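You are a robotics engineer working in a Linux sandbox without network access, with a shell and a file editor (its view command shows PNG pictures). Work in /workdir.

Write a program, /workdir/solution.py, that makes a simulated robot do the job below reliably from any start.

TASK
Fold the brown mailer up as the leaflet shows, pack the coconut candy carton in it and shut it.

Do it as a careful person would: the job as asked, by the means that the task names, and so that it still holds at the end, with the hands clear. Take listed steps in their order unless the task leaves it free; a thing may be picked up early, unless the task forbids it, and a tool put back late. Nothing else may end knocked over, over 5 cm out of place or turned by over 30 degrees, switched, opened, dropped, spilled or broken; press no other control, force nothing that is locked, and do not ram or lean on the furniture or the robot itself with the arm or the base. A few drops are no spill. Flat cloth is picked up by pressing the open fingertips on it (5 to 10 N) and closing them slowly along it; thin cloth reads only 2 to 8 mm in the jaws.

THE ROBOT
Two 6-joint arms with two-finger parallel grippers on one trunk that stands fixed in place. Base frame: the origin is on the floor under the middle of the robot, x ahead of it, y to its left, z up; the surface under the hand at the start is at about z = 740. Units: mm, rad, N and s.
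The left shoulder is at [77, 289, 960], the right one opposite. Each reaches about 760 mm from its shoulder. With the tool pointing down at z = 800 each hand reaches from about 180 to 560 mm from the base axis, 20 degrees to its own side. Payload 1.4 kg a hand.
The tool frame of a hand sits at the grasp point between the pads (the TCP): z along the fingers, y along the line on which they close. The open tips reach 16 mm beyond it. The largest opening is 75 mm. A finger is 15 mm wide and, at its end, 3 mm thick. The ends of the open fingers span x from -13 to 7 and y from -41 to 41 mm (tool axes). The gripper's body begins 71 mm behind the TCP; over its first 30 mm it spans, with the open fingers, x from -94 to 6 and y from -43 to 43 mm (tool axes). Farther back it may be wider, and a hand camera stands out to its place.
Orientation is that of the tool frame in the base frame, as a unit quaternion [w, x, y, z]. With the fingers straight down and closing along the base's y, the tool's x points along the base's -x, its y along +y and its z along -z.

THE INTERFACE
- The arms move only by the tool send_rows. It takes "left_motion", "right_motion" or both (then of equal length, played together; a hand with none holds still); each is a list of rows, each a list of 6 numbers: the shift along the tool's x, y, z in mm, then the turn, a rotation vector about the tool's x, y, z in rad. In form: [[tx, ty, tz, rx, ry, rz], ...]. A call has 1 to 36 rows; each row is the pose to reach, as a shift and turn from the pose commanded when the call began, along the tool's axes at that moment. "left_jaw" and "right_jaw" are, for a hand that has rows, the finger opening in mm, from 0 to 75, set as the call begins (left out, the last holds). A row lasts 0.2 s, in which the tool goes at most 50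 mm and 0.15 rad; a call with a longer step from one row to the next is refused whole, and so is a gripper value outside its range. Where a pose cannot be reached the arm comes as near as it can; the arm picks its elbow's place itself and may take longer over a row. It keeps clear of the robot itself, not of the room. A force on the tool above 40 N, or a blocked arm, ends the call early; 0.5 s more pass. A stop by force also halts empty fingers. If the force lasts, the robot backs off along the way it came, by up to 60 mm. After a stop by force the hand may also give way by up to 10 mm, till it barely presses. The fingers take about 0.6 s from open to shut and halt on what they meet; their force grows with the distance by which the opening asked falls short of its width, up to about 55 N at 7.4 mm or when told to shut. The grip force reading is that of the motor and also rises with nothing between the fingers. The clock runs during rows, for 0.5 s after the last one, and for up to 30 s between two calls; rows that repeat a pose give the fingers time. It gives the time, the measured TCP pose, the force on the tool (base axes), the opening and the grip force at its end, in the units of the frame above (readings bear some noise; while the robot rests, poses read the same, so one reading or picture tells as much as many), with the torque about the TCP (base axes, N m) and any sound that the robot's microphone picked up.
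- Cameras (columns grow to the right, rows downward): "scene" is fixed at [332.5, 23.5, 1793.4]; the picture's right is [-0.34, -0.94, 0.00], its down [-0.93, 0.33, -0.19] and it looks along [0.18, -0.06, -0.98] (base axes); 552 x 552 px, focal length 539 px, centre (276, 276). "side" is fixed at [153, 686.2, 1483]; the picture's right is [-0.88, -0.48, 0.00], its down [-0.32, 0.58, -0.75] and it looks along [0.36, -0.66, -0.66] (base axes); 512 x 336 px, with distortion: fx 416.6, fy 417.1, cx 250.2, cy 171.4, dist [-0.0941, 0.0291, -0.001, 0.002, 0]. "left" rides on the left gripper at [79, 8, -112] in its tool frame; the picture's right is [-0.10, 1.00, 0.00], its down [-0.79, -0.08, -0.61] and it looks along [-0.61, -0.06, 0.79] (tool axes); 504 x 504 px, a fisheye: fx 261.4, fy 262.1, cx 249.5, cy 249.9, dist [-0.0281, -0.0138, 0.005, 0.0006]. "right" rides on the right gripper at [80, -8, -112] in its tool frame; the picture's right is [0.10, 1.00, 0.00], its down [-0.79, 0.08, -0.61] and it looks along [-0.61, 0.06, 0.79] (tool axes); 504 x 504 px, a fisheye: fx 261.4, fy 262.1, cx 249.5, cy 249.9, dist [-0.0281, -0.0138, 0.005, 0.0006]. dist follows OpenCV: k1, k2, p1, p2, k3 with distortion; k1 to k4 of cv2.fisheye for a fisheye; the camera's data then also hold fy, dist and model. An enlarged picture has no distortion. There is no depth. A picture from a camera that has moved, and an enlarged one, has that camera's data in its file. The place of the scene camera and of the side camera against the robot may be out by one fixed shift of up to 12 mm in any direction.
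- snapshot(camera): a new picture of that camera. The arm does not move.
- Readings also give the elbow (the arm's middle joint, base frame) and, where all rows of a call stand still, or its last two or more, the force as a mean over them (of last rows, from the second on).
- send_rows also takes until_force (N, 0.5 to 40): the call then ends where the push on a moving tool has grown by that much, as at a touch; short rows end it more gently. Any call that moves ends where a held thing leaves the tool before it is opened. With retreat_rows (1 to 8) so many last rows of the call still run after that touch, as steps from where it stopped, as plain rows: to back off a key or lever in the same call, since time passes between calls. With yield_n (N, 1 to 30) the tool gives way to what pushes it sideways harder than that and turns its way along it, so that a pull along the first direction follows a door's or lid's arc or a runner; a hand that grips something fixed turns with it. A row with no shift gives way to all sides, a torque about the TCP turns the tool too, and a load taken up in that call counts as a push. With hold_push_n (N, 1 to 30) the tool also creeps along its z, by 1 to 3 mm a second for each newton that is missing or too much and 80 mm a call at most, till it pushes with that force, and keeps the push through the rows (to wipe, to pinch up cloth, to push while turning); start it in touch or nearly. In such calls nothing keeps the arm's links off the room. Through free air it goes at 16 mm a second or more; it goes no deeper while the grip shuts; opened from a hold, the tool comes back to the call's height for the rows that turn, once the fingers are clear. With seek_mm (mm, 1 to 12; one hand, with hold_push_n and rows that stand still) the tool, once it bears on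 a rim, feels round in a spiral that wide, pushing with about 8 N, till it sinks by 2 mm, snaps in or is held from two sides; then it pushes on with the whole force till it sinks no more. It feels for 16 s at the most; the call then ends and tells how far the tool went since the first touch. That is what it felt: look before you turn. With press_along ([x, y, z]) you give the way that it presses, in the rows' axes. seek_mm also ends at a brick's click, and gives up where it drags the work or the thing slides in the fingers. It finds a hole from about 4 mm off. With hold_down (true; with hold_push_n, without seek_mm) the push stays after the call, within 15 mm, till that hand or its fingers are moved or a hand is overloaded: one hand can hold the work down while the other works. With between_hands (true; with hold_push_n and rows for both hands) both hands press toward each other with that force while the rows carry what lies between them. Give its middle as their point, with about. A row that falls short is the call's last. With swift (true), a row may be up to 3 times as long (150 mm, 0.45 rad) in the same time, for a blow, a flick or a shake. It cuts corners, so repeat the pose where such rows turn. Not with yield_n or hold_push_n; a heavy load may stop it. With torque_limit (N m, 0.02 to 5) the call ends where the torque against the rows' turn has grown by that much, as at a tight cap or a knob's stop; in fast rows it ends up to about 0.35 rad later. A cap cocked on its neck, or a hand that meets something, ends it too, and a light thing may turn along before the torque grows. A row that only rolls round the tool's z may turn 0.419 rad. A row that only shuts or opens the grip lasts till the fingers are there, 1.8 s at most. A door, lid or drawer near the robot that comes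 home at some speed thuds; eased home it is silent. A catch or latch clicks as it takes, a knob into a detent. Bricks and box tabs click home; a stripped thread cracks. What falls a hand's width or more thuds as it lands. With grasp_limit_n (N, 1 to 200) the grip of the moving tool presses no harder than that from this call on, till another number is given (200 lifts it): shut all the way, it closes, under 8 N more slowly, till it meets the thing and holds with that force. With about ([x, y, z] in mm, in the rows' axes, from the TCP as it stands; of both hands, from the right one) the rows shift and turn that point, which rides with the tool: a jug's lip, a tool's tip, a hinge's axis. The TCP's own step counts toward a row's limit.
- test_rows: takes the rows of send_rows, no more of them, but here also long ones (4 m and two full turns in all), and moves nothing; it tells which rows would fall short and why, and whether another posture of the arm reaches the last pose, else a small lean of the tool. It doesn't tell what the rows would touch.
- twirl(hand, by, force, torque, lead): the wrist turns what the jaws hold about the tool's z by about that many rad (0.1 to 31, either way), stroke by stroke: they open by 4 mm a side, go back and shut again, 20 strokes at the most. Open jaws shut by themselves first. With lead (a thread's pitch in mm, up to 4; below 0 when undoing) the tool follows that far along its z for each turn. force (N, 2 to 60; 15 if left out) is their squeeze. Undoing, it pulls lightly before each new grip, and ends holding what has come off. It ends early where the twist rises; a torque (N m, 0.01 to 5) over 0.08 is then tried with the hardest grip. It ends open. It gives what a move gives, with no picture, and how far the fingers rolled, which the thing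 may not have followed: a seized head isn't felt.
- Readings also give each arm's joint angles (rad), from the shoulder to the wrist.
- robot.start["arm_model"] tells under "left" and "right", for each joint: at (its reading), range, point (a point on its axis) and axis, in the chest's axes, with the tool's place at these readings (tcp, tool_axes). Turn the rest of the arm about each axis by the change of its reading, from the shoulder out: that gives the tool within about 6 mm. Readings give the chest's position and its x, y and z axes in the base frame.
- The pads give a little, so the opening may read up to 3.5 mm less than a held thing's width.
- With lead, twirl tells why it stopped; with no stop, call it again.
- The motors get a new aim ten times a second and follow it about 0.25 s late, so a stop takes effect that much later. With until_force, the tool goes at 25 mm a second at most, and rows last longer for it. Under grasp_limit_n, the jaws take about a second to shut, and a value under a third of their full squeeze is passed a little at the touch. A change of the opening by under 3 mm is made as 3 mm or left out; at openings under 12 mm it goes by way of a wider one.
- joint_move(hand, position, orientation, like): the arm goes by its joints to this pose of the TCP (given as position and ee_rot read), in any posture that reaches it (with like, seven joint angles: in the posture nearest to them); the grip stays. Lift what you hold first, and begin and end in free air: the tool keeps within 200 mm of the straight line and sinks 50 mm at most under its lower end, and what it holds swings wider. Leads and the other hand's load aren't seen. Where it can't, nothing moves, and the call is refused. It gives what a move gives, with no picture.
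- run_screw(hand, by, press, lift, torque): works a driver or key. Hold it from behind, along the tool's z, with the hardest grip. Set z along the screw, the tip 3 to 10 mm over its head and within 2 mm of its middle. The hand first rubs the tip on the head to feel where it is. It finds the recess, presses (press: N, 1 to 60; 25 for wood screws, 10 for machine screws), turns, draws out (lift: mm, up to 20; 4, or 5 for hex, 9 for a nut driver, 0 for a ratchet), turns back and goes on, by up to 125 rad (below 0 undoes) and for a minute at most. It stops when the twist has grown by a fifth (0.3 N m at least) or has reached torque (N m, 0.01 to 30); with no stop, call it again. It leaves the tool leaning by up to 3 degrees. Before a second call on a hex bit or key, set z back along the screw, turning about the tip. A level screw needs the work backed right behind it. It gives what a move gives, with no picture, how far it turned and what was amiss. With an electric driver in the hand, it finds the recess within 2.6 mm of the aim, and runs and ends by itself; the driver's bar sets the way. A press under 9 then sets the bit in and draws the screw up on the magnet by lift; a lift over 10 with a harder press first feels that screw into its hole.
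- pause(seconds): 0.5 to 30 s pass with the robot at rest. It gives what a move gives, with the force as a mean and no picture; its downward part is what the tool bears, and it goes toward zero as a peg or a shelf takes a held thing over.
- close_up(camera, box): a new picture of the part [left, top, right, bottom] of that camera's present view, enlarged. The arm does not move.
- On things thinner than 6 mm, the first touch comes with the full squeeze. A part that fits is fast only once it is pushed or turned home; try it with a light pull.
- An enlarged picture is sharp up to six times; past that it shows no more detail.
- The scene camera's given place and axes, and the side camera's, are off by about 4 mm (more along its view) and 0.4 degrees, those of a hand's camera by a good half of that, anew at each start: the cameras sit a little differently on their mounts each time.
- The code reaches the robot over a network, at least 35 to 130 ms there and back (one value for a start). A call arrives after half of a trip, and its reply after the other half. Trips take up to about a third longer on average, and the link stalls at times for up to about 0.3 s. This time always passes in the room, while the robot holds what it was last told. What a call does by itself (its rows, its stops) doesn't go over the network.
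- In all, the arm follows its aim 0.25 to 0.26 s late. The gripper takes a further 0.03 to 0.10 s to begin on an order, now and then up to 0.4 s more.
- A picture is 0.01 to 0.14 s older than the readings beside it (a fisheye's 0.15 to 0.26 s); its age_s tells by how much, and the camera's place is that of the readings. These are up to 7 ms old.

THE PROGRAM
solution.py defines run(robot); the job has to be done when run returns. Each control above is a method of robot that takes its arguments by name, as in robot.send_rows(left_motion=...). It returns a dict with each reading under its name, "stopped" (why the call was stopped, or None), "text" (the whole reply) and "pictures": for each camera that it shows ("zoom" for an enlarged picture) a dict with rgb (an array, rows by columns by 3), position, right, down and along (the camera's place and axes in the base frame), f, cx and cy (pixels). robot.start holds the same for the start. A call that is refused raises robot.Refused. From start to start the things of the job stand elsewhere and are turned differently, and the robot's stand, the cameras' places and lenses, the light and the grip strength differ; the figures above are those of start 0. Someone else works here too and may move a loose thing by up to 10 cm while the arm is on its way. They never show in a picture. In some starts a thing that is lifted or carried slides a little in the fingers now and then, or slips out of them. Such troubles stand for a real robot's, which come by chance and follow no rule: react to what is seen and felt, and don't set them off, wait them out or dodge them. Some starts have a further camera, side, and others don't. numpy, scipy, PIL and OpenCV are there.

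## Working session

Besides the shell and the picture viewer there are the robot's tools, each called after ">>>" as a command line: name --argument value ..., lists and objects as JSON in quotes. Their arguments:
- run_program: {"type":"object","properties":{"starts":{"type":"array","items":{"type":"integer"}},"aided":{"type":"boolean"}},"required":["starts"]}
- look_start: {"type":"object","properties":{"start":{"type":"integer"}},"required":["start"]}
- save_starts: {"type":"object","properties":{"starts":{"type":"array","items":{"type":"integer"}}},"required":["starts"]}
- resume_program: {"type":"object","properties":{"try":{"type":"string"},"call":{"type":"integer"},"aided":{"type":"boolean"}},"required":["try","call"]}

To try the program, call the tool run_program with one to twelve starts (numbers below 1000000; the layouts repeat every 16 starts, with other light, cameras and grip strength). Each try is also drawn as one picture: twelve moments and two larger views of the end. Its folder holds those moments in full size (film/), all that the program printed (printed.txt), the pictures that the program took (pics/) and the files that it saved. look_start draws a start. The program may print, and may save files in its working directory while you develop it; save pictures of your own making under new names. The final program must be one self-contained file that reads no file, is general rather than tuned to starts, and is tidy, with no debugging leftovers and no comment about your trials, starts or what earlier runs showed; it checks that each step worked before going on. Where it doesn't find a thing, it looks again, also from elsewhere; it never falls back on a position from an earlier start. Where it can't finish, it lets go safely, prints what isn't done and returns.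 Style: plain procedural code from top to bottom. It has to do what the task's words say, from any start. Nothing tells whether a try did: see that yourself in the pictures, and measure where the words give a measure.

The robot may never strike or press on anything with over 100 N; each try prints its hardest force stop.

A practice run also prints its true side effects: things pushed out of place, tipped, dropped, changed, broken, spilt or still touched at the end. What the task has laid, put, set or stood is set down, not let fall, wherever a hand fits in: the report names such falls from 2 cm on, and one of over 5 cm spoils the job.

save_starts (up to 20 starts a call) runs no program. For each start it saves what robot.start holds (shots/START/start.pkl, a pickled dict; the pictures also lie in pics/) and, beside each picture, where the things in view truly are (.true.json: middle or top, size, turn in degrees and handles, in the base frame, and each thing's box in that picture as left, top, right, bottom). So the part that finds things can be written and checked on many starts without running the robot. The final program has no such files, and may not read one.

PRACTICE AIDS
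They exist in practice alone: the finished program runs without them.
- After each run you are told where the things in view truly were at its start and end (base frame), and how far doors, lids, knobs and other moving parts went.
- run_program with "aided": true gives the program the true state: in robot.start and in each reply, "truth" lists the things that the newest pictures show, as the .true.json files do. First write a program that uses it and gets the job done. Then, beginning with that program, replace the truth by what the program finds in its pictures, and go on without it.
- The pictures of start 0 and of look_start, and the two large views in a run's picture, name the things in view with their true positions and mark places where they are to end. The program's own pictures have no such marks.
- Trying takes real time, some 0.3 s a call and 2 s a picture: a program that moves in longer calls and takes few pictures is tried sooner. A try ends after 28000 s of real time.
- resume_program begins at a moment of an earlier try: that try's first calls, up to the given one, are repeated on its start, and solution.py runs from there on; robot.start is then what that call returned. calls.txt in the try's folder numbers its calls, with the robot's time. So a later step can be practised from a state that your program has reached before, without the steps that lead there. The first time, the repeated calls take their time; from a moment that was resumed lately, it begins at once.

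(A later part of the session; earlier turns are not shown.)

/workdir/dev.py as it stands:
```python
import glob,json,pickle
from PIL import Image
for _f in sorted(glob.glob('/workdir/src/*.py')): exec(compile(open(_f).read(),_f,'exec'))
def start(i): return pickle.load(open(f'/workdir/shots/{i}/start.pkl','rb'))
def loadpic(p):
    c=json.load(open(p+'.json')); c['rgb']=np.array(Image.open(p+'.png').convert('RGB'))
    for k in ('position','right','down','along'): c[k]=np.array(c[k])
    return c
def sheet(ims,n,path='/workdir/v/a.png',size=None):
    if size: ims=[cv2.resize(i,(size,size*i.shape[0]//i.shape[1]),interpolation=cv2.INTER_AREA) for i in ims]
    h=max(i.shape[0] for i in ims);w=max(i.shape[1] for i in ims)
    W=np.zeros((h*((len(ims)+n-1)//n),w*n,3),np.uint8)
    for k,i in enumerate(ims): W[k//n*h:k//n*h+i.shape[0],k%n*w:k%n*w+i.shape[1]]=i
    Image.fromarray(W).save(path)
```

>>> resume_program --try "057_start110" --call 572 --aided true

```text
start 110: the program ran to its end; ended at 1191 s after 208 calls; force stops 0; side effects: none; picture: runs/058_start110/film.png
truly, at the start (base frame, mm): brown mailer middle [420.0, 320.0, 741.0], turned -98.0 degrees; coconut candy carton middle [710.0, 30.0, 756.0], turned -115.0 degrees; brown mailer inside top [424.0, 320.0, 743.0], turned -98.0 degrees; brown mailer front wall middle [334.0, 332.0, 741.0], turned to 0.0 degrees (shut 90.0, open 0.0); brown mailer right front ear middle [319.0, 217.0, 741.0], turned to -0.0 degrees (shut 90.0, open 0.0); brown mailer right outer wall middle [404.0, 199.0, 741.0], turned to -0.0 degrees (shut 90.0, open 0.0); brown mailer left front ear middle [350.0, 447.0, 741.0], turned to -0.0 degrees (shut 90.0, open 0.0); brown mailer right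 wall top middle [400.0, 167.0, 741.0], turned to 0.0 degrees (shut 90.0, open 0.0); brown mailer right inner wall middle [396.0, 135.0, 741.0], turned to 0.0 degrees (shut 90.0, open 0.0); brown mailer left outer wall middle [437.0, 442.0, 741.0], turned to -0.0 degrees (shut 90.0, open 0.0); brown mailer back wall middle [508.0, 308.0, 741.0], turned to -0.0 degrees (shut 90.0, open 0.0); brown mailer right back ear middle [491.0, 194.0, 741.0], turned to 0.0 degrees (shut 90.0, open 0.0); brown mailer left wall top middle [441.0, 474.0, 741.0], turned to 0.0 degrees (shut 90.0, open 0.0); cross pin middle [611.0, -304.0, 754.0], turned -90.0 degrees; cross pin middle [611.0, -268.0, 754.0], turned -90.0 degrees; cross pin middle [611.0, -232.0, 754.0], turned -90.0 degrees
truly, at the end (base frame, mm): brown mailer middle [542.0, 106.0, 741.0], turned -79.0 degrees; coconut candy carton middle [530.0, 89.0, 759.0], turned -81.0 degrees; brown mailer inside top [546.0, 107.0, 743.0], turned -79.0 degrees; brown mailer left front ear middle [493.0, 188.0, 769.0], turned to 89.5 degrees (shut 90.0, open 0.0); brown mailer left lid wing middle [526.0, 183.0, 817.0], turned to 98.7 degrees (shut 90.0, open 0.0); brown mailer left wall top middle [525.0, 195.0, 799.0], turned to 93.8 degrees (shut 90.0, open 0.0); brown mailer left outer wall middle [524.0, 198.0, 771.0], turned to 89.5 degrees (shut 90.0, open 0.0); brown mailer left inner wall middle [526.0, 191.0, 771.0], turned to 85.5 degrees (shut 90.0, open 0.0); brown mailer tuck flap middle [487.0, 95.0, 857.0], turned to 61.0 degrees (shut 90.0, open 0.0); cross pin middle [611.0, -304.0, 754.0], turned -90.0 degrees; cross pin middle [611.0, -268.0, 754.0], turned -90.0 degrees; brown mailer left back ear middle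 [557.0, 201.0, 769.0], turned to 89.5 degrees (shut 90.0, open 0.0); cross pin middle [611.0, -232.0, 754.0], turned -90.0 degrees; brown mailer front wall middle [485.0, 95.0, 770.0], turned to 90.5 degrees (shut 90.0, open 0.0); pin rest middle [610.0, -250.0, 749.0], turned -90.0 degrees; brown mailer lid middle [555.0, 109.0, 834.0], turned to 53.5 degrees (shut 90.0, open 0.0)
truly, parts that move: brown mailer front wall turns from 90 (shut) to 0 (open) degrees: 0 at the start, 0 to 147.1 on the way, 90.5 at the end; brown mailer right front ear turns from 90 (shut) to 0 (open) degrees: -0 at the start, -28.3 to 162.3 on the way, 89.6 at the end; brown mailer right outer wall turns from 90 (shut) to 0 (open) degrees: -0 at the start, -0 to 90.5 on the way, 89.5 at the end; brown mailer left front ear turns from 90 (shut) to 0 (open) degrees: -0 at the start, -28.3 to 158.1 on the way, 89.5 at the end; brown mailer right wall top turns from 90 (shut) to 0 (open) degrees: 0 at the start, -0.1 to 98.5 on the way, 93.1 at the end; brown mailer right inner wall turns from 90 (shut) to 0 (open) degrees: 0 at the start, 0 to 100.8 on the way, 86.2 at the end; brown mailer left outer wall turns from 90 (shut) to 0 (open) degrees: -0 at the start, -0.2 to 90.5 on the way, 89.5 at the end; brown mailer back wall turns from 90 (shut) to 0 (open) degrees: -0 at the start, -0.4 to 144.7 on the way, 90.1 at the end
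not done, the mailer is not packed and shut: the front wall is not in the fingers
```

```bash
cd /workdir && ls runs | tail -3 && cat runs/058_start110/log.txt | cut -c1-200
```

```text
057_start109
057_start110
058_start110
## 15 fold_tuck ()
grip 2.3 l -45,-59,30.3 F1,3,-1 front=90 Rfe=90 Router=90 Lfe=90 Rtop=94 Rinner=86 Louter=90 back=89 Rbe=90 Ltop=94 Linner=85 Lbe=90 Rwing=1 lid=-1 tuck=-1 432,-1,742 -90
look585 0.30 [err -0.4 -1.0 0.0 lid -2/-1] r 216,-69,159.7 F1,-4,-1  435,2,741 -90
gripped 2.1 r 50,61,196.4 F3,-7,-0 tuck=2 436,2,741 -90
folded r 54,112,153.7 F2,-6,6 back=85 lid=-32 tuck=111 
held r 54,113,154.0 F3,-6,5  
back r 50,21,179.7 F2,5,-0 back=91 lid=7 tuck=60 436,3,742 -90
look604 0.30 [err 0.7 -1.2 0.2 lid -5/-4 tuck 64/63] r 216,-69,158.9 F-1,-4,-1 back=90 lid=-4 tuck=63 436,3,741 -90
== s15 call 604 t 940
## 16 fold_wing ('right',)
half r 85,61,113.2 F2,-3,1 Rwing=97 lid=-2 436,3,742 -90
round r 55,88,116.3 F4,-6,1 back=89 Rwing=151 lid=-10 437,4,742 -89
narrow r 49,64,113.6 F0,6,-2 lid=-5 438,4,742 -89
pinched 12.0 22.7 r 48,62,113.0 F3,6,0 Rwing=172 lid=1 
look617 0.30 [err -0.4 -1.1 0.4 lid -4/-3 Rwing 103/99] r 215,-68,161.7 F1,3,1 Rwing=99 lid=-3 
== s16 call 617 t 960
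## 17 fold_wing ('left',)
look622 0.34 [err -0.2 -0.6 0.2 lid -5/-3] l -215,-68,160.7 F-0,5,0  437,4,741 -89
grip 2.3 r 44,-59,31.0 F-2,5,1  437,4,742 -89
look635 0.33 [err 0.2 -2.0 0.1 lid -5/-3 Rwing 95/99] l -214,-73,159.6 F-1,1,0  437,4,741 -89
half l -82,57,114.1 F-1,-5,1 lid=-2 Lwing=100 438,3,741 -90
round l -54,86,117.6 F-3,-6,1 lid=-11 Lwing=145 438,3,742 -90
narrow l -50,65,113.4 F-2,5,-2 lid=-4 Lwing=150 439,2,741 -90
pinched 12.0 18.6 l -49,63,112.8 F-4,5,1 lid=1 Lwing=172 
look649 0.34 [err 0.5 -1.5 0.4 lid -4/-3 Lwing 102/99 Rwing 95/99] l -217,-72,160.4 F-0,2,-1 lid=-3 Lwing=99 
== s17 call 649 t 1001
## 18 shut_lid ()
look658 0.32 [err 0.6 -2.6 0.2 lid -5/-3] l -214,-69,163.0 F-1,2,2  436,-28,741 -88
look663 0.29 [err 0.5 -0.4 0.6 lid -5/-3] r 213,-78,158.6 F1,4,1  
look667 0.33 [err -0.2 -1.4 0.2 lid -5/-3 tuck 66/63] l -217,-63,160.2 F1,4,-1  
look676 0.29 [err -0.2 -1.6 0.4 lid -5/-3] r 212,-80,158.1 F-0,-4,-1  
== held call 676 t 1028
engaged r 6,36,165.9 F1,4,9 back=91 lid=24 
lid 50 r 13,-28,96.5 F-0,2,3 lid=76 435,-28,741 -88
lid 71 r 10,-26,81.9 F0,-1,7 lid=86 tuck=51 
rolled r 10,-53,70.2 F3,-3,2 lid=81 tuck=53 
pressed r 14,-65,60.5 F2,-3,20 front=91 lid=87 tuck=41 436,-28,741 -88
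look693 0.19 [err -0.6 -0.1 0.2 lid 90/54 tuck 81/51] r 212,-77,158.8 F1,4,0 lid=54 tuck=51 437,-28,741 -88
look696 0.28 [err -0.7 0.0 0.2 lid 57/54 tuck 44/51 Lwing 91/99 Rwing 86/99] r 212,-76,159.4 F1,5,-0  
look700 0.31 [err -0.5 -1.6 -0.2 lid 56/54 tuck 47/51 Rwing 86/99] l -218,-65,159.0 F-1,4,0  
RETRY Failed the lid would not stay shut
look704 0.31 [err -0.6 -1.9 -0.1 lid 56/54 tuck 49/51 Rwing 86/99] l -218,-65,158.2 F-1,4,-0  
look713 0.29 [err -0.6 -0.6 -0.1 lid 56/54 tuck 47/51 Rwing 86/99] r 212,-77,158.0 F-1,-3,0  
== held call 713 t 1083
engaged r 13,-27,93.0 F4,-5,2 lid=65 tuck=75 463,-29,741 -84
lid 50 r 16,-30,87.9 F3,-5,2 lid=69 tuck=65 468,-28,741 -84
lid 71 r 15,-35,65.2 F0,-1,3 lid=78 tuck=63 472,-27,741 -84
rolled r 15,-61,64.3 F3,-4,1 lid=71 tuck=67 475,-26,741 -84
pressed r 30,-87,22.3 F-0,-0,2 lid=60 tuck=70 480,-25,741 -83
look730 -0.03 [err 0.1 -21.9 0.8 lid 30/43 tuck 64/63 Lwing 104/99 Rwing 92/99] r 216,-73,157.5 F0,4,-0 lid=43 tuck=63 491,-22,741 -82
look733 0.30 [err 0.1 0.7 0.7 lid 43/43 tuck 61/63 Lwing 78/99] r 216,-73,158.0 F1,4,-1  
look737 0.26 [err -0.0 -1.2 0.5 lid 92/43 tuck 90/63 Lwing 66/99] l -224,-39,158.2 F-0,5,-0  
RETRY Failed the lid would not stay shut
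grip 0.0 r 37,-30,46.6 F7,-4,29 back=90 lid=54 515,40,741 -81
RETRY Stopped the front wall is not in the fingers
look757 -0.06 [err 19.7 -3.4 1.4 lid 54/54 tuck 70/63 Lwing 70/99 Rwing 89/99] l -309,-26,190.7 F0,-4,-1  514,40,741 -81
look760 0.31 [err -0.3 -2.8 0.1 lid 53/54 Lwing 92/99 Rwing 88/99] l -309,-26,190.8 F0,-5,-1  
look764 0.31 [err -0.4 -0.3 -0.4 lid 54/54 Lwing 91/99 Rwing 88/99] r 285,-129,187.2 F-2,-4,-1  
grip 0.0 r 37,-27,50.4 F3,1,22 tuck=61 542,105,742 -79
RETRY Stopped the front wall is not in the fingers
FAILED the front wall is not in the fingers 770 {'name': 'coconut candy carton', 'centre': [530.0, 88.0, 759.0], 'size': [110.0, 52.0, 32.0], 'yaw': -82.0, 'tilt': 0, 'foot_top_z': [743.0, 775.0]} {'f
```

View /workdir/runs/058_start110/film.png

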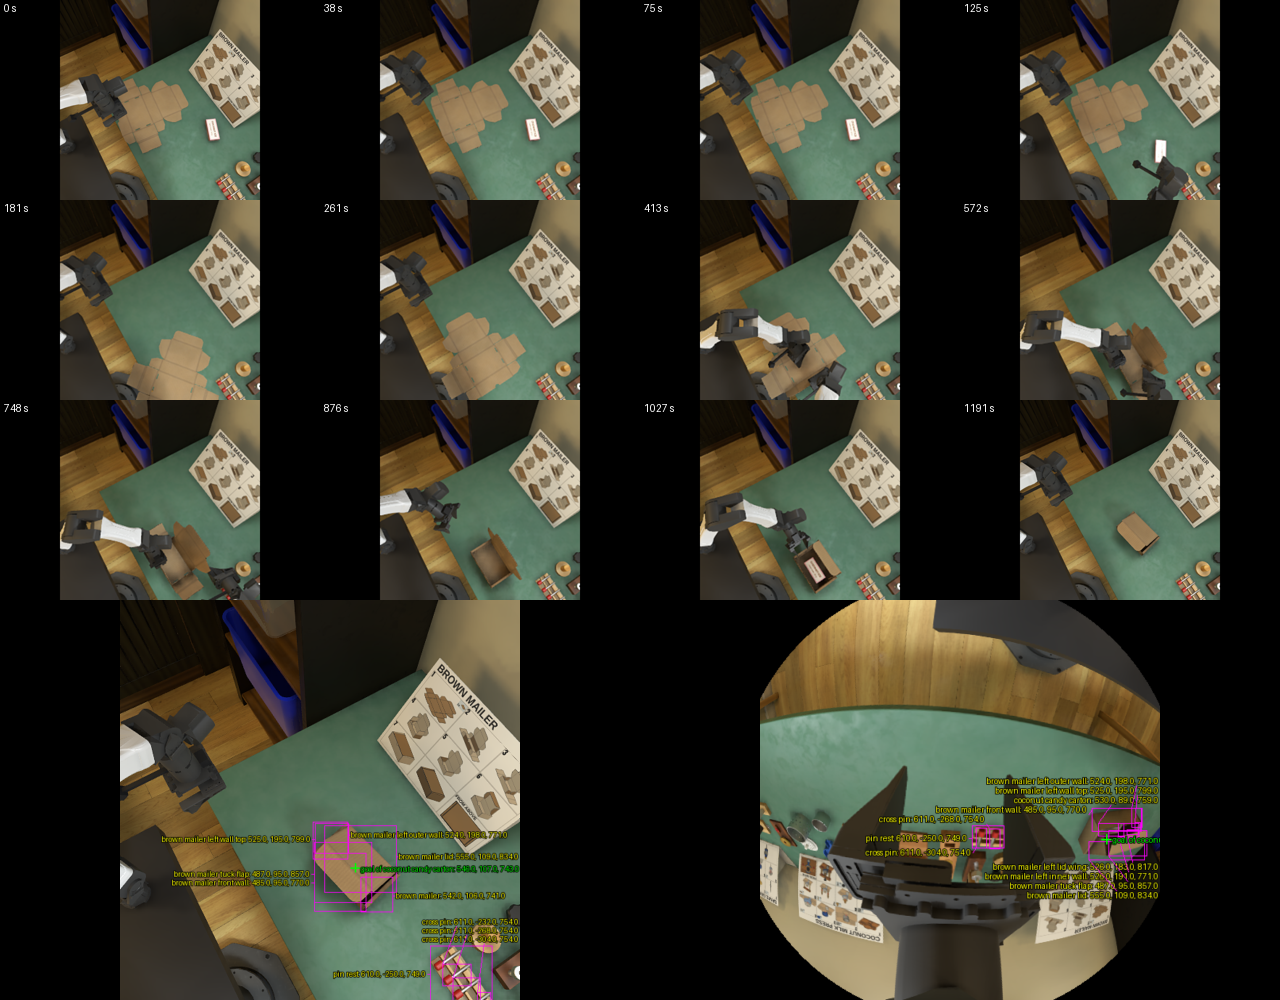

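```bash
cd /workdir && ls runs/058_start110/pics | tail -60 | tr '\n' ' '; cat pv.py; sed -n '/## 18/,$p' runs/057_start109/log.txt | cut -c1-170; sed -n '/## 15/,/== s15/p' runs/057_start109/log.txt | cut -c1-170; sed -n '/## 18/,$p' runs/057_start102/log.txt | cut -c1-170
```

```text
712_left.json 712_left.png 713_zoom.json 713_zoom.png 717_right.json 717_right.png 718_zoom.json 718_zoom.png 721_left.json 721_left.png 722_zoom.json 722_zoom.png 731_right.json 731_right.png 732_zoom.json 732_zoom.png 748_right.json 748_right.png 749_zoom.json 749_zoom.png 751_right.json 751_right.png 752_zoom.json 752_zoom.png 755_left.json 755_left.png 756_zoom.json 756_zoom.png 759_left.json 759_left.png 760_zoom.json 760_zoom.png 769_right.json 769_right.png 770_zoom.json 770_zoom.png 786_right.json 786_right.png 787_zoom.json 787_zoom.png 789_right.json 789_right.png 790_zoom.json 790_zoom.png 793_left.json 793_left.png 794_zoom.json 794_zoom.png 814_left.json 814_left.png 815_zoom.json 815_zoom.png 817_left.json 817_left.png 818_zoom.json 818_zoom.png 821_right.json 821_right.png 822_zoom.json 822_zoom.png import sys,glob,cv2,numpy as np
from PIL import Image
run=sorted(glob.glob('/workdir/runs/%03d_*'%int(sys.argv[1])))[0]; pat=sys.argv[2] if len(sys.argv)>2 else '*'
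n=int(sys.argv[3]) if len(sys.argv)>3 else 4; size=int(sys.argv[4]) if len(sys.argv)>4 else 380
fs=[f for f in sorted(glob.glob(run+'/pics/*'+pat+'.png')) if '/000_' not in f]
if len(sys.argv)>5: fs=eval('fs[%s]'%sys.argv[5])
ims=[]
for f in fs:
    i=np.array(Image.open(f).convert('RGB')); i=cv2.resize(i,(size,size*i.shape[0]//i.shape[1]),interpolation=cv2.INTER_AREA)
    cv2.putText(i,f.split('/')[-1][:-4],(4,14),0,.45,(255,255,0),1); ims.append(i)
h=max(i.shape[0] for i in ims);W=np.zeros((h*((len(ims)+n-1)//n),size*min(n,len(ims)),3),np.uint8)
for k,i in enumerate(ims): W[k//n*h:k//n*h+i.shape[0],k%n*size:k%n*size+size]=i
Image.fromarray(W).save('/workdir/v/a.png'); print(len(ims))
## 18 shut_lid ()
look678 0.31 [err 0.2 -3.7 0.9 lid -11/-8 tuck 76/69 Lwing 105/99] l -214,-71,162.7 F-0,-4,-2  449,-39,741 -91
look683 0.30 [err 0.5 2.2 0.9 lid -8/-8 tuck 73/69] r 217,-70,157.0 F-0,4,0 tuck=69 
look687 0.31 [err 0.2 -3.3 0.9 lid -10/-8 tuck 75/69 Lwing 106/99] l -214,-72,163.3 F-1,-4,-1  
look696 0.28 [err 0.3 1.9 0.7 lid -8/-8 tuck 75/69] r 216,-73,156.0 F-1,-1,-0  
== held call 696 t 1040
engaged r 7,33,153.0 F1,3,6 back=90 lid=1 tuck=116 
narrow r 8,29,152.7 F0,5,6 lid=8 450,-40,741 -91
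lid 30 r 10,-18,118.8 F-3,4,2 lid=40 449,-40,741 -91
lid 50 r 9,-31,97.3 F0,0,4 lid=54 
lid 63 r 10,-37,81.7 F-0,-2,5 lid=64 
lid 71 r 11,-37,69.1 F0,-3,5 lid=72 450,-40,741 -91
rolled r 10,-47,71.9 F1,-3,1 lid=79 tuck=99 
pressed r 13,-60,53.3 F1,-4,13 back=91 lid=91 tuck=89 
look715 0.33 [err -0.2 -0.1 1.5 lid 92/91 tuck 82/89] r 217,-69,159.0 F1,4,1  
look719 0.34 [err -0.8 -1.3 1.0 lid 93/91 tuck 80/89] l -215,-65,161.3 F-1,4,1  
== s18 call 719 t 1076
END {'name': 'coconut candy carton', 'centre': [453.0, -41.0, 759.0], 'size': [110.0, 52.0, 32.0], 'yaw': -92.0, 'tilt': 0, 'foot_top_z': [743.0, 775.0]} {'right inner': 
## 15 fold_tuck ()
grip 2.2 l -46,-60,27.7 F4,5,-1  
look605 0.30 [err 0.8 0.7 0.7 lid -1/-1] r 215,-70,159.7 F1,5,0  444,-1,742 -91 tilt 1
gripped 2.2 r 50,57,198.6 F2,-8,0 tuck=4 443,-1,742 -91
folded r 52,135,110.7 F-0,-4,6 back=86 lid=-56 tuck=146 
held r 52,135,109.7 F-2,-4,5  443,-1,742 -90
back r 48,20,174.1 F-1,4,-0 back=91 lid=2 tuck=76 443,0,742 -90
look622 0.29 [err 0.4 0.7 1.4 lid -7/-8 tuck 85/85] r 215,-69,159.3 F-2,-5,-1 lid=-8 tuck=85 443,0,742 -91
== s15 call 622 t 954
## 18 shut_lid ()
look681 0.34 [err 0.3 -1.6 -0.0 lid -10/-8] l -214,-67,160.2 F-1,5,-0  427,-26,741 -88
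look686 0.32 [err 0.8 -0.6 -0.0 lid -9/-8] r 214,-79,162.3 F0,4,1  
look690 0.34 [err -0.0 -0.7 -0.1 lid -10/-8] l -217,-64,160.6 F1,5,1  
look699 0.32 [err 0.3 -1.0 -0.0 lid -9/-8] r 213,-80,162.5 F-1,-3,0  
== held call 699 t 969
engaged r 5,35,151.8 F1,3,7 lid=3 Ltop=95 tuck=116 
narrow r 5,33,152.7 F1,5,6 lid=8 428,-26,741 -88
lid 30 r 4,14,149.3 F-1,6,7 back=88 lid=19 430,-25,741 -91
lid 50 r 0,4,146.9 F2,-1,9 lid=20 Lwing=104 
lid 63 r -3,-6,129.7 F1,-2,10 Lwing=105 431,-25,741 -91
lid 71 r -4,-5,128.2 F1,-1,10  
rolled r -4,-5,133.8 F5,-8,21 back=85 lid=21 Linner=85 437,-22,741 -89
pressed r 30,-76,29.1 F0,-1,2 lid=4 Lwing=100 437,-15,741 -89
look718 0.32 [err 0.2 -0.2 -0.1 lid 3/4 tuck 84/85 Lwing 95/100 Rwing 103/99] r 214,-77,159.5 F0,4,1 tuck=85 
look722 0.34 [err -0.4 -1.4 -0.2 lid 3/4 tuck 88/85] l -217,-67,161.8 F0,4,1  
RETRY Failed the lid would not stay shut
look726 0.34 [err -0.6 -1.2 -0.1 lid 3/4] l -216,-68,160.1 F-0,4,0  
look735 0.34 [err -0.2 -1.6 -0.3 lid 2/4 tuck 89/85 Lwing 94/100 Rwing 104/99] r 215,-72,158.2 F0,-5,-1 back=89 
== held call 735 t 1015
engaged r 10,26,148.1 F0,-1,4 back=90 lid=8 tuck=116 
narrow r 9,20,146.7 F-2,6,4 lid=15 
lid 30 r 10,-15,123.0 F-2,4,3 back=91 lid=39 tuck=113 
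lid 50 r 9,-27,104.0 F-0,1,3 lid=50 tuck=116 
lid 63 r 11,-35,82.2 F0,-2,4 lid=64 tuck=114 
lid 71 r 10,-35,72.1 F0,-2,3 lid=71 tuck=116 
rolled r 11,-45,71.8 F3,-2,2 lid=79 Lwing=103 tuck=99 
pressed r 15,-58,53.3 F2,-5,15 lid=91 Lwing=100 tuck=88 
look753 0.37 [err -0.0 -1.3 -0.3 lid 82/81 tuck 88/97 Lwing 94/100 Rwing 106/99] r 218,-72,158.6 F1,4,1 lid=81 tuck=97 
look757 0.37 [err -0.2 -1.6 -0.3 lid 83/81 tuck 88/97 Lwing 96/100 Rwing 106/99] l -218,-67,160.5 F-1,4,2  
RETRY Failed the lid would not stay shut
look761 0.37 [err -0.2 -1.5 -0.4 lid 82/81 tuck 88/97 Rwing 106/99] l -218,-67,159.8 F-1,5,0  
look770 0.36 [err 0.0 -1.4 -0.5 lid 84/82 tuck 88/97 Rwing 108/99] r 218,-74,157.5 F1,2,-0  
== held call 770 t 1060
engaged r 2,-40,80.2 F3,-5,0  
narrow r -2,-26,77.6 F0,0,2 lid=82 tuck=96 
lid 30 r 19,-19,107.7 F-2,6,0  
lid 50 r 15,-34,89.9 F0,1,2  
lid 63 r 17,-35,75.0 F1,2,2 lid=89 tuck=91 
lid 71 r 13,-30,72.9 F0,1,3 lid=91 tuck=88 
rolled r 15,-55,66.9 F2,-4,1 lid=84 tuck=95 
pressed r 19,-64,53.5 F4,-7,18 lid=92 tuck=88 
look788 0.37 [err -0.1 -1.0 -0.4 lid 84/82 tuck 87/96 Rwing 110/99] r 216,-70,161.1 F1,4,0 lid=82 tuck=96 
look792 0.37 [err -0.3 -1.3 -0.3 lid 84/82 tuck 87/96 Rwing 110/99] l -217,-65,159.2 F0,3,0  
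RETRY Failed the lid would not stay shut
look796 0.37 [err -0.4 -1.3 -0.3 lid 84/82 tuck 87/96 Rwing 110/99] l -217,-65,159.2 F0,4,1  
look805 0.36 [err -0.1 -1.3 -0.4 lid 84/82 tuck 87/96 Rwing 112/99] r 215,-73,160.6 F1,2,-0  
== held call 805 t 1107
engaged r 3,-39,79.8 F3,-6,0 Ltop=94 
narrow r -1,-26,76.7 F-0,2,3 lid=84 
lid 30 r 19,-21,108.2 F-2,5,-2  
lid 50 r 14,-33,91.7 F-0,0,2  
lid 63 r 14,-31,81.4 F0,2,2 lid=86 tuck=94 437,-15,742 -89
lid 71 r 14,-32,72.6 F-0,0,3 lid=91 tuck=88 437,-15,741 -89
rolled r 16,-58,66.4 F3,-4,-0 lid=84 tuck=95 428,-16,741 -90
pressed r 18,-62,54.6 F2,-5,16 lid=92 tuck=88 
look821 0.37 [err -0.1 -1.7 -0.2 lid 84/82 tuck 87/96 Rwing 113/99] r 215,-69,156.7 F1,4,0 lid=82 tuck=96 429,-16,741 -90
look825 0.37 [err -0.4 -2.0 -0.1 lid 84/82 tuck 88/96 Rwing 113/99] l -216,-70,161.8 F-1,3,1  
RETRY Failed the lid would not stay shut
FAILED the lid would not stay shut 825 {'name': 'coconut candy carton', 'centre': [427.0, -24.0, 759.0], 'size': [110.0, 52.0, 32.0], 'yaw': -91.0, 'tilt': 0, 'foot_top_z
```

```bash
cd /workdir && cat src/25_blank.py src/37_mailer.py; cat geo.py
```

```text
# ---------------------------------------------------------------- the mailer's shape
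# The mailer's frame: origin on the table under the middle of its floor, x to its right, y toward the lid, z up.
# A panel is its parent, a point on its crease, the way it points from there, and its outline in the flat blank.

BOARD = 3.0
HALF_OUTLINE = [
    (0, -105.3), (5.3, -106.8), (9.2, -110.7), (10.6, -116), (89.5, -116), (91, -114), (119, -112.3), (143.7, -98.5),
    (143.7, -66), (139.5, -61.8), (139.5, -60), (150.7, -60), (151, -56), (212.2, -52.8), (212.2, -43), (215.3, -40),
    (215.3, -21), (212.2, -18.5), (212.2, 18.5), (215.3, 21), (215.3, 40), (212.2, 43), (212.2, 52.8), (151, 56),
    (150.7, 60), (139.5, 60), (139.5, 61.8), (143.7, 66), (143.7, 98.5), (119, 112.3), (91, 114), (89, 117), (89, 120),
    (96.5, 124), (104.5, 130.5), (114, 142), (126, 161), (130, 167.5), (130, 205.7), (82.5, 223.3), (82, 230), (77, 231),
    (77, 259), (75.5, 267), (70.5, 275), (63.5, 279.5), (55.5, 281.3), (0, 281.3)]


def whole(half):
    return np.array(half + [(-x, y) for x, y in half[::-1] if x], float)


def make_panels():
    ear = [(89.9, 61.8), (139.5, 61.8), (143.7, 66), (143.7, 98.5), (119, 112.3), (89.9, 114)]
    panels = {"floor": (None, (0, 0), (0, 1), whole([(93.2, -59), (93.2, 59)])),
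              "front": ("floor", (0, -59), (0, -1), whole(HALF_OUTLINE[:4] + [(89.9, -116), (89.9, -59)])),
              "back": ("floor", (0, 59), (0, 1), whole([(89.9, 59), (89.9, 117)])),
              "lid": ("back", (0, 117), (0, 1), whole([(82, 117), (82, 231.5)])),
              "tuck": ("lid", (0, 231.5), (0, 1), whole([(77, 231.5)] + HALF_OUTLINE[-6:-1]))}
    for hand in HANDS:
        for name, parent, x, outline in (
                ("front ear", "front", 89.9, [(x, -y) for x, y in ear[::-1]]), ("back ear", "back", 89.9, ear),
                ("outer", "floor", 93.2, [(93.2, -59.5), (151.4, -60), (151.4, 60), (93.2, 59.5)]),
                ("top", hand + " outer", 151.4, [(151.4, -56), (158.2, -55.6), (158.2, 55.6), (151.4, 56)]),
                ("inner", hand + " top", 158.2, [(158.2, -55.6)] + HALF_OUTLINE[13:23] + [(158.2, 55.6)]),
                ("wing", "lid", 82, [(82, 119)] + HALF_OUTLINE[32:39] + [(82, 223.3)])):
            s = -SIDE[hand]
            panels[hand + " " + name] = (parent, (s * x, 0), (s, 0), (np.array(outline) * (s, 1))[::s])
    return panels


OUTLINE = whole(HALF_OUTLINE)
PANELS = make_panels()


def panel_poses(box, folds):
    """For each panel, what takes it from the flat blank to its place, given the creases' angles in degrees."""
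    poses = {}
    for name, (parent, (x, y), (u, v), _) in PANELS.items():
        R, hinge = turn(np.radians(folds.get(name, 0)) * np.array([v, -u, 0])), np.array([x, y, BOARD / 2])
        poses[name] = poses[parent] @ frame(hinge - R @ hinge, R) if parent else box
    return poses


def along_edges(polygon, step):
    """Points along a polygon's longer edges, with the edges' directions."""
    points, ways = [], []
    for a, b in zip(polygon, np.roll(polygon, -1, 0)):
        length = np.linalg.norm(b - a)
        if length >= 7:
            way = (b - a) / length
            for s in np.linspace(2, length - 2, max(1, int((length - 3) / step)) + 2)[1:-1]:
                points.append(a + way * s)
                ways.append(way)
    return np.array(points), np.array(ways)


# ---------------------------------------------------------------- finding the partly folded mailer

NAMES = list(PANELS)
SWEEP = {"front": (0, 100), "back": (0, 100), "lid": (-25, 95), "tuck": (0, 115), "ear": (-30, 110), "outer": (0, 92),
         "top": (0, 100), "inner": (0, 110), "wing": (0, 115)}


def make_chart():
    """A map of the flat blank, one cell a millimetre, that holds each cell's panel number, or -1."""
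    chart = np.full((600, 600), -1, np.float32)
    for k, name in enumerate(NAMES):
        cv2.fillPoly(chart, [np.round((PANELS[name][3][:, ::-1] + 300) * 16).astype(np.int32)], k, shift=4)
    return chart.astype(int)


CHART = make_chart()


def panel_at(points):
    i, j = np.moveaxis(np.clip(np.round(points[..., :2]) + 300, 0, 599).astype(int), -1, 0)
    return CHART[i, j]


def make_marks():
    """Points along the panels' edges, as rows of panel number, point, direction and whether the edge is its crease."""
    marks = []
    for k, (parent, corner, out, outline) in enumerate(PANELS.values()):
        points, ways = along_edges(outline, 6)
        beyond = panel_at(points + 1.4 * ways[:, ::-1] * (1, -1))
        for p, way, other in zip(points, ways, beyond):
            if other < 0 or PANELS[NAMES[other]][0] != NAMES[k]:
                marks.append((k, *p, BOARD / 2, *way, 0, parent is not None and abs((p - corner) @ out) < 0.5))
    return np.array(marks)


def make_faces():
    """Points well inside the panels, as rows of panel number and point."""
    grid = np.mgrid[-204:205:12, -108:280:12, :1].reshape(3, -1).T + BOARD / 2 * UP
    inner = cv2.erode((CHART >= 0).astype(np.uint8), np.ones((9, 9)))[tuple((grid[:, :2] + 300).astype(int).T)] > 0
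    return np.c_[panel_at(grid), grid][inner]


MARKS, FACES = make_marks(), make_faces()


def posed(poses, rows):
    T = poses[rows[:, 0].astype(int)]
    return np.einsum("nij,nj->ni", T[:, :3, :3], rows[:, 1:4]) + T[:, :3, 3]


def pose_stack(box, folds):
    return np.array(list(panel_poses(box, folds).values()))


def shown_marks(picture, poses, folds):
    """The marks that the picture should show, with their places and directions."""
    bent = np.array([abs(folds.get(name, 0)) > 25 for name in NAMES])
    marks = MARKS[(MARKS[:, 7] == 0) | bent[MARKS[:, 0].astype(int)]]
    points, eye = posed(poses, marks), picture["pose"][:3, 3]
    eyes = np.einsum("kji,kj->ki", poses[:, :3, :3], eye - poses[:, :3, 3])[:, None]
    rays = (points - eye) @ poses[:, :3, :3]
    share = (BOARD / 2 - eyes[..., 2]) / (rays[..., 2] + 1e-9)
    hit = panel_at(eyes + share[..., None] * rays) == np.arange(len(NAMES))[:, None]
    covered = (hit & (share > 0) & (share < 1 - 2.5 / np.linalg.norm(points - eye, axis=1))).any(0)
    shown = ~covered & ~behind_arms(picture, points)
    marks = marks[shown]
    return marks, points[shown], np.einsum("nij,nj->ni", poses[marks[:, 0].astype(int), :3, :3], marks[:, 4:7])


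def mailer_score(pictures, box, folds, rough=False):
    """How well the pictures show this mailer: its edges count for it, table that shows through its faces against it."""
    poses, score, count = pose_stack(box, folds), 0, 1
    for picture in pictures:
        _, points, ways = shown_marks(picture, poses, folds)
        green = sample(picture["green"], project(picture, picture["pose"], posed(poses, FACES)))
        score, count = score + edge_votes(picture, points, ways, rough).sum() - 0.5 * green.sum(), count + len(points)
    return score, score / count


def slide_mailer(pictures, box, folds, mm, step, degrees):
    poses, views = pose_stack(box, folds), []
    for picture in pictures:
        _, points, ways = shown_marks(picture, poses, folds)
        views.append((picture, carry(inverse(box), points[::2]), ways[::2] @ box[:3, :3]))
    return slide_edges(box, views, mm, step, degrees, True)[0]


def scan_crease(pictures, box, folds, name):
    low, high = SWEEP[name.split()[-1]]
    options = [dict(folds, **{name: a}) for a in np.arange(low, high + 1, 2.5)]
    return max(options, key=lambda f: mailer_score(pictures, box, f, True)[0] - 3 * min(1, abs(f[name] - folds[name]) / 20))


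def refine_mailer(pictures, box, folds, names):
    """Draw the model's edges onto the nearest edges of the pictures."""
    def model(x):
        return box @ flat_pose(x[0], x[1], x[2] / 2, 0), dict(folds, **{n: folds[n] + a for n, a in zip(names, x[3:])})

    x = np.zeros(3 + len(names))
    for reach in (6, 4, 2.5):
        poses, targets, steps = pose_stack(*model(x)), [], np.arange(-reach, reach + 0.1, 0.5)
        for picture in pictures:
            marks, points, ways = shown_marks(picture, poses, model(x)[1])
            pixels = project(picture, picture["pose"], points)
            way = project(picture, picture["pose"], points + ways) - pixels
            normal = way[:, ::-1] * (-1, 1) / (np.linalg.norm(way, axis=1)[:, None] + 1e-9)
            spots = pixels[:, None] + normal[:, None] * steps[:, None]
            k = np.round(np.arctan2(way[:, 1], way[:, 0]) * 12 / np.pi) % 12 + np.zeros((len(steps), 1))
            clear = ndimage.map_coordinates(edge_maps(picture)[0], [k.T, spots[..., 1], spots[..., 0]], order=1)
            best = (clear - 0.15 * (steps / reach) ** 2).argmax(1)
            weight = np.clip(clear.max(1) - 0.2, 0, 0.4) * 2.5 * np.minimum(1, 2 * np.linalg.norm(way, axis=1))
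            targets.append((picture, marks, pixels + normal * steps[best, None], normal * weight[:, None]))

        def misses(v):
            poses = pose_stack(*model(v))
            return np.concatenate([np.sum((project(p, p["pose"], posed(poses, marks)) - seen) * normal, 1)
                                   for p, marks, seen, normal in targets] + [0.15 * v])

        x = least_squares(misses, x, loss="cauchy", f_scale=reach / 3, max_nfev=5).x
    return model(x)


def fit_mailer(pictures, box, folds, worked, loose, wide=False):
    """The mailer's pose and creases from a guess of them; the worked creases may be anywhere, the loose ones a little off."""
    for picture in pictures:
        picture["green"] = ((redness(picture) < -0.05) & (picture["rgb"].max(-1) > 45)).astype(np.float32)
    if wide:
        box = slide_mailer(pictures, box, folds, 120, 5, range(-30, 31, 5))
    for mm, step, degrees in ((21, 3, range(-8, 9, 2)), (6, 2, range(-2, 3))):
        box = slide_mailer(pictures, box, folds, mm, step, degrees)
        for name in worked:
            folds = scan_crease(pictures, box, folds, name)
        box, folds = refine_mailer(pictures, box, folds, loose)
    return box, folds, mailer_score(pictures, box, folds)[1]


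def see_mailer(hand, *worked):
    """Find the mailer anew with that hand's camera and the scene camera; the named creases have just been worked on."""
    unseen = S["locked"] | {f"{OTHER[hand]} {wall} ear" for wall in ("front", "back")}
    if S["folds"]["back"] > 45:
        worked += ("lid" if "back" in S["locked"] else "back",)
    loose = [n for n in NAMES if n in worked or (n not in unseen and (abs(S["folds"][n]) > 4 or n in ("front", "back", "lid")))]
    for wide in (False, True, True):
        pictures = [p for p in (look(hand), look_closer(carry(S["box"], (0, 50, 30)), 290)) if p]
        box, folds, fit = fit_mailer(pictures, S["box"], S["folds"], loose if wide else list(dict.fromkeys(worked)), loose, wide)
        record(hand, pictures, worked, loose, box, folds, fit)
        if fit > 0.21:
            S["box"], S["folds"] = box, folds
            return
    raise Stopped("the mailer was not seen")
from dev import *
from scipy.spatial import cKDTree
def _box(lo,hi,st=6):
    g=[np.linspace(a,b,max(2,int((b-a)/st)+2)) for a,b in zip(lo,hi)]
    P=np.stack(np.meshgrid(*g,indexing='ij'),-1).reshape(-1,3)
    return P[((P==lo)|(P==hi)).any(1)]
def _cyl(a,b,r,st=8):
    a,b=np.array(a,float),np.array(b,float);d=b-a;L=np.linalg.norm(d);d/=L;u=np.cross(d,[.3,.5,.8]);u/=np.linalg.norm(u);v=np.cross(d,u)
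    return np.array([a+d*s+r*(u*np.cos(t)+v*np.sin(t)) for s in np.linspace(0,L,int(L/st)+2) for t in np.linspace(0,2*np.pi,int(6.3*r/st)+1)[:-1]])
_H={}
def hand_points(hand,gap):
    k=(hand,round(gap))
    if k in _H: return _H[k]
    F=[]
    for h in list(range(0,30,3))+list(range(30,76,5)):
        lo=np.interp(h,[0,20,40,50,66,75],[-6,-24,-42,-52,-94,-94]); th=np.interp(h,[0,25,65,75],[3,7,21,21])
        for x in np.linspace(lo,6,int((6-lo)/5)+2):
            for s in (-1,1): F+=[(x,s*gap/2,-h),(x,s*min(gap/2+th,max(43,gap/2+min(th,8))),-h)]
    parts={'finger':np.array(F),'body':np.r_[_box((-94,-43,-117),(6,43,-75)),_cyl((-44,0,-117),(-44,0,-205),36)],
      'cam':np.r_[_box((68,8*SIDE[hand]-12,-142),(94,8*SIDE[hand]+12,-116)),_cyl((-10,0,-170),(79,8*SIDE[hand],-132),7)]}
    _H[k]=parts; return parts
def arm_points(hand,q,gap):
    A=S['arm'][hand];T=tip_pose(A,q);_,p,a=chain(A,q)
    out={k:carry(T,v) for k,v in hand_points(hand,gap).items()}
    out['wrist']=np.r_[_cyl(p[4]-a[4]*35,p[4]+a[4]*45,32),_cyl(p[3]-a[3]*38,p[3]+a[3]*38,34),_cyl(p[3],p[4],28)]
    out['fore']=_cyl(p[2],p[3],34,14)
    return out
def poly_dist(P,poly):
    a=poly;b=np.roll(poly,-1,0);d=b-a
    t=np.clip(((P[:,None]-a)*d).sum(-1)/((d*d).sum(-1)+1e-9),0,1);D=np.linalg.norm(P[:,None]-a-t[...,None]*d,axis=-1).min(1)
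    y=P[:,1:2];x=P[:,0:1];c=((a[:,1]>y)!=(b[:,1]>y))&(x<a[:,0]+(y-a[:,1])*d[:,0]/(d[:,1]+1e-12))
    return np.where(c.sum(1)%2,0,D)
def to_panels(parts,box,folds,skip=()):
    out=[]
    for n,T in panel_poses(box,folds).items():
        if n in skip: continue
        for k,P in parts.items():
            L=carry(inverse(T),P);dz=abs(L[:,2]-1.5);m=dz<40
            if m.any(): out.append((round(float((np.hypot(poly_dist(L[m,:2],PANELS[n][3]),dz[m])-1.5).min())),k,n))
    return sorted(out)
def between(A,B):
    return sorted((round(float(cKDTree(P).query(Q)[0].min())),k,l) for k,P in A.items() for l,Q in B.items())
def setup(i=11,x=420,y=0,yaw=0):
    st=start(i);S.update(reply=st,arm={h:make_arm(st,h) for h in HANDS},box=flat_pose(x,y,yaw,740))
def ik(h,T,q=None):
    best=None
    for q0 in ([q] if q is not None else [np.radians([-SIDE[h]*35,30,100,50,90,j]) for j in (0,-80,80)]):
        r=solve_arm(S['arm'][h],T,q0);r=solve_arm(S['arm'][h],T,r[0])
        if best is None or r[1]+r[2]<best[1]+best[2]-.05: best=r
    return best
def draw(scenes,views=((0,90),(0,0),(90,0)),size=330,scale=.55):
    ims=[]
    for arms,folds in scenes:
      for az,el in views:
        R=about('x',-(90-el))@about('z',az); im=np.full((size,size,3),255,np.uint8)
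        px=lambda P:(np.array([size/2,size*(.5 if el>45 else .85)])+(carry(inverse(S['box']),P)@R.T)[:,:2]*(scale,-scale)).astype(np.int32)
        for parts,col in zip(arms,((40,40,220),(20,150,20))):
            for P in parts.values():
                for u,v in px(P):
                    if 0<=u<size and 0<=v<size: im[v,u]=col
        for n,T in panel_poses(S['box'],folds).items():
            o=PANELS[n][3];cv2.polylines(im,[px(carry(T,np.c_[o,np.full(len(o),1.5)]))],True,(170,90,20),1)
        ims.append(im)
    return ims
```

```bash
cd /workdir && python - <<'E'
from PIL import Image
d='runs/058_start110/pics/'
n=['731_right','732_zoom','769_right','770_zoom']
W=Image.new('RGB',(1200,1200))
for k,f in enumerate(n): W.paste(Image.open(d+f+'.png').convert('RGB').resize((600,600)),(k%2*600,k//2*600))
W.save('v/a.png')
E
grep -n "" runs/058_start110/calls.txt | sed -n '705,730p' | cut -c1-160
```

```text
705:705 1076.4 s send_rows
706:706 1077.3 s send_rows
707:707 1078.2 s send_rows
708:708 1079.0 s send_rows
709:709 1080.9 s send_rows
710:710 1081.8 s send_rows
711:711 1083.0 s pause
712:712 1083.2 s snapshot
713:713 1083.3 s close_up
714:714 1087.5 s send_rows
715:715 1088.3 s send_rows
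716:716 1089.2 s send_rows
717:717 1090.0 s send_rows
718:718 1093.1 s send_rows
719:719 1094.1 s send_rows
720:720 1095.8 s send_rows
721:721 1097.2 s send_rows
722:722 1099.7 s send_rows
723:723 1101.8 s send_rows
724:724 1103.7 s send_rows
725:725 1110.3 s pause
726:726 1112.2 s send_rows
727:727 1114.3 s send_rows
728:728 1115.5 s pause
729:729 1115.7 s snapshot
730:730 1115.8 s close_up
```

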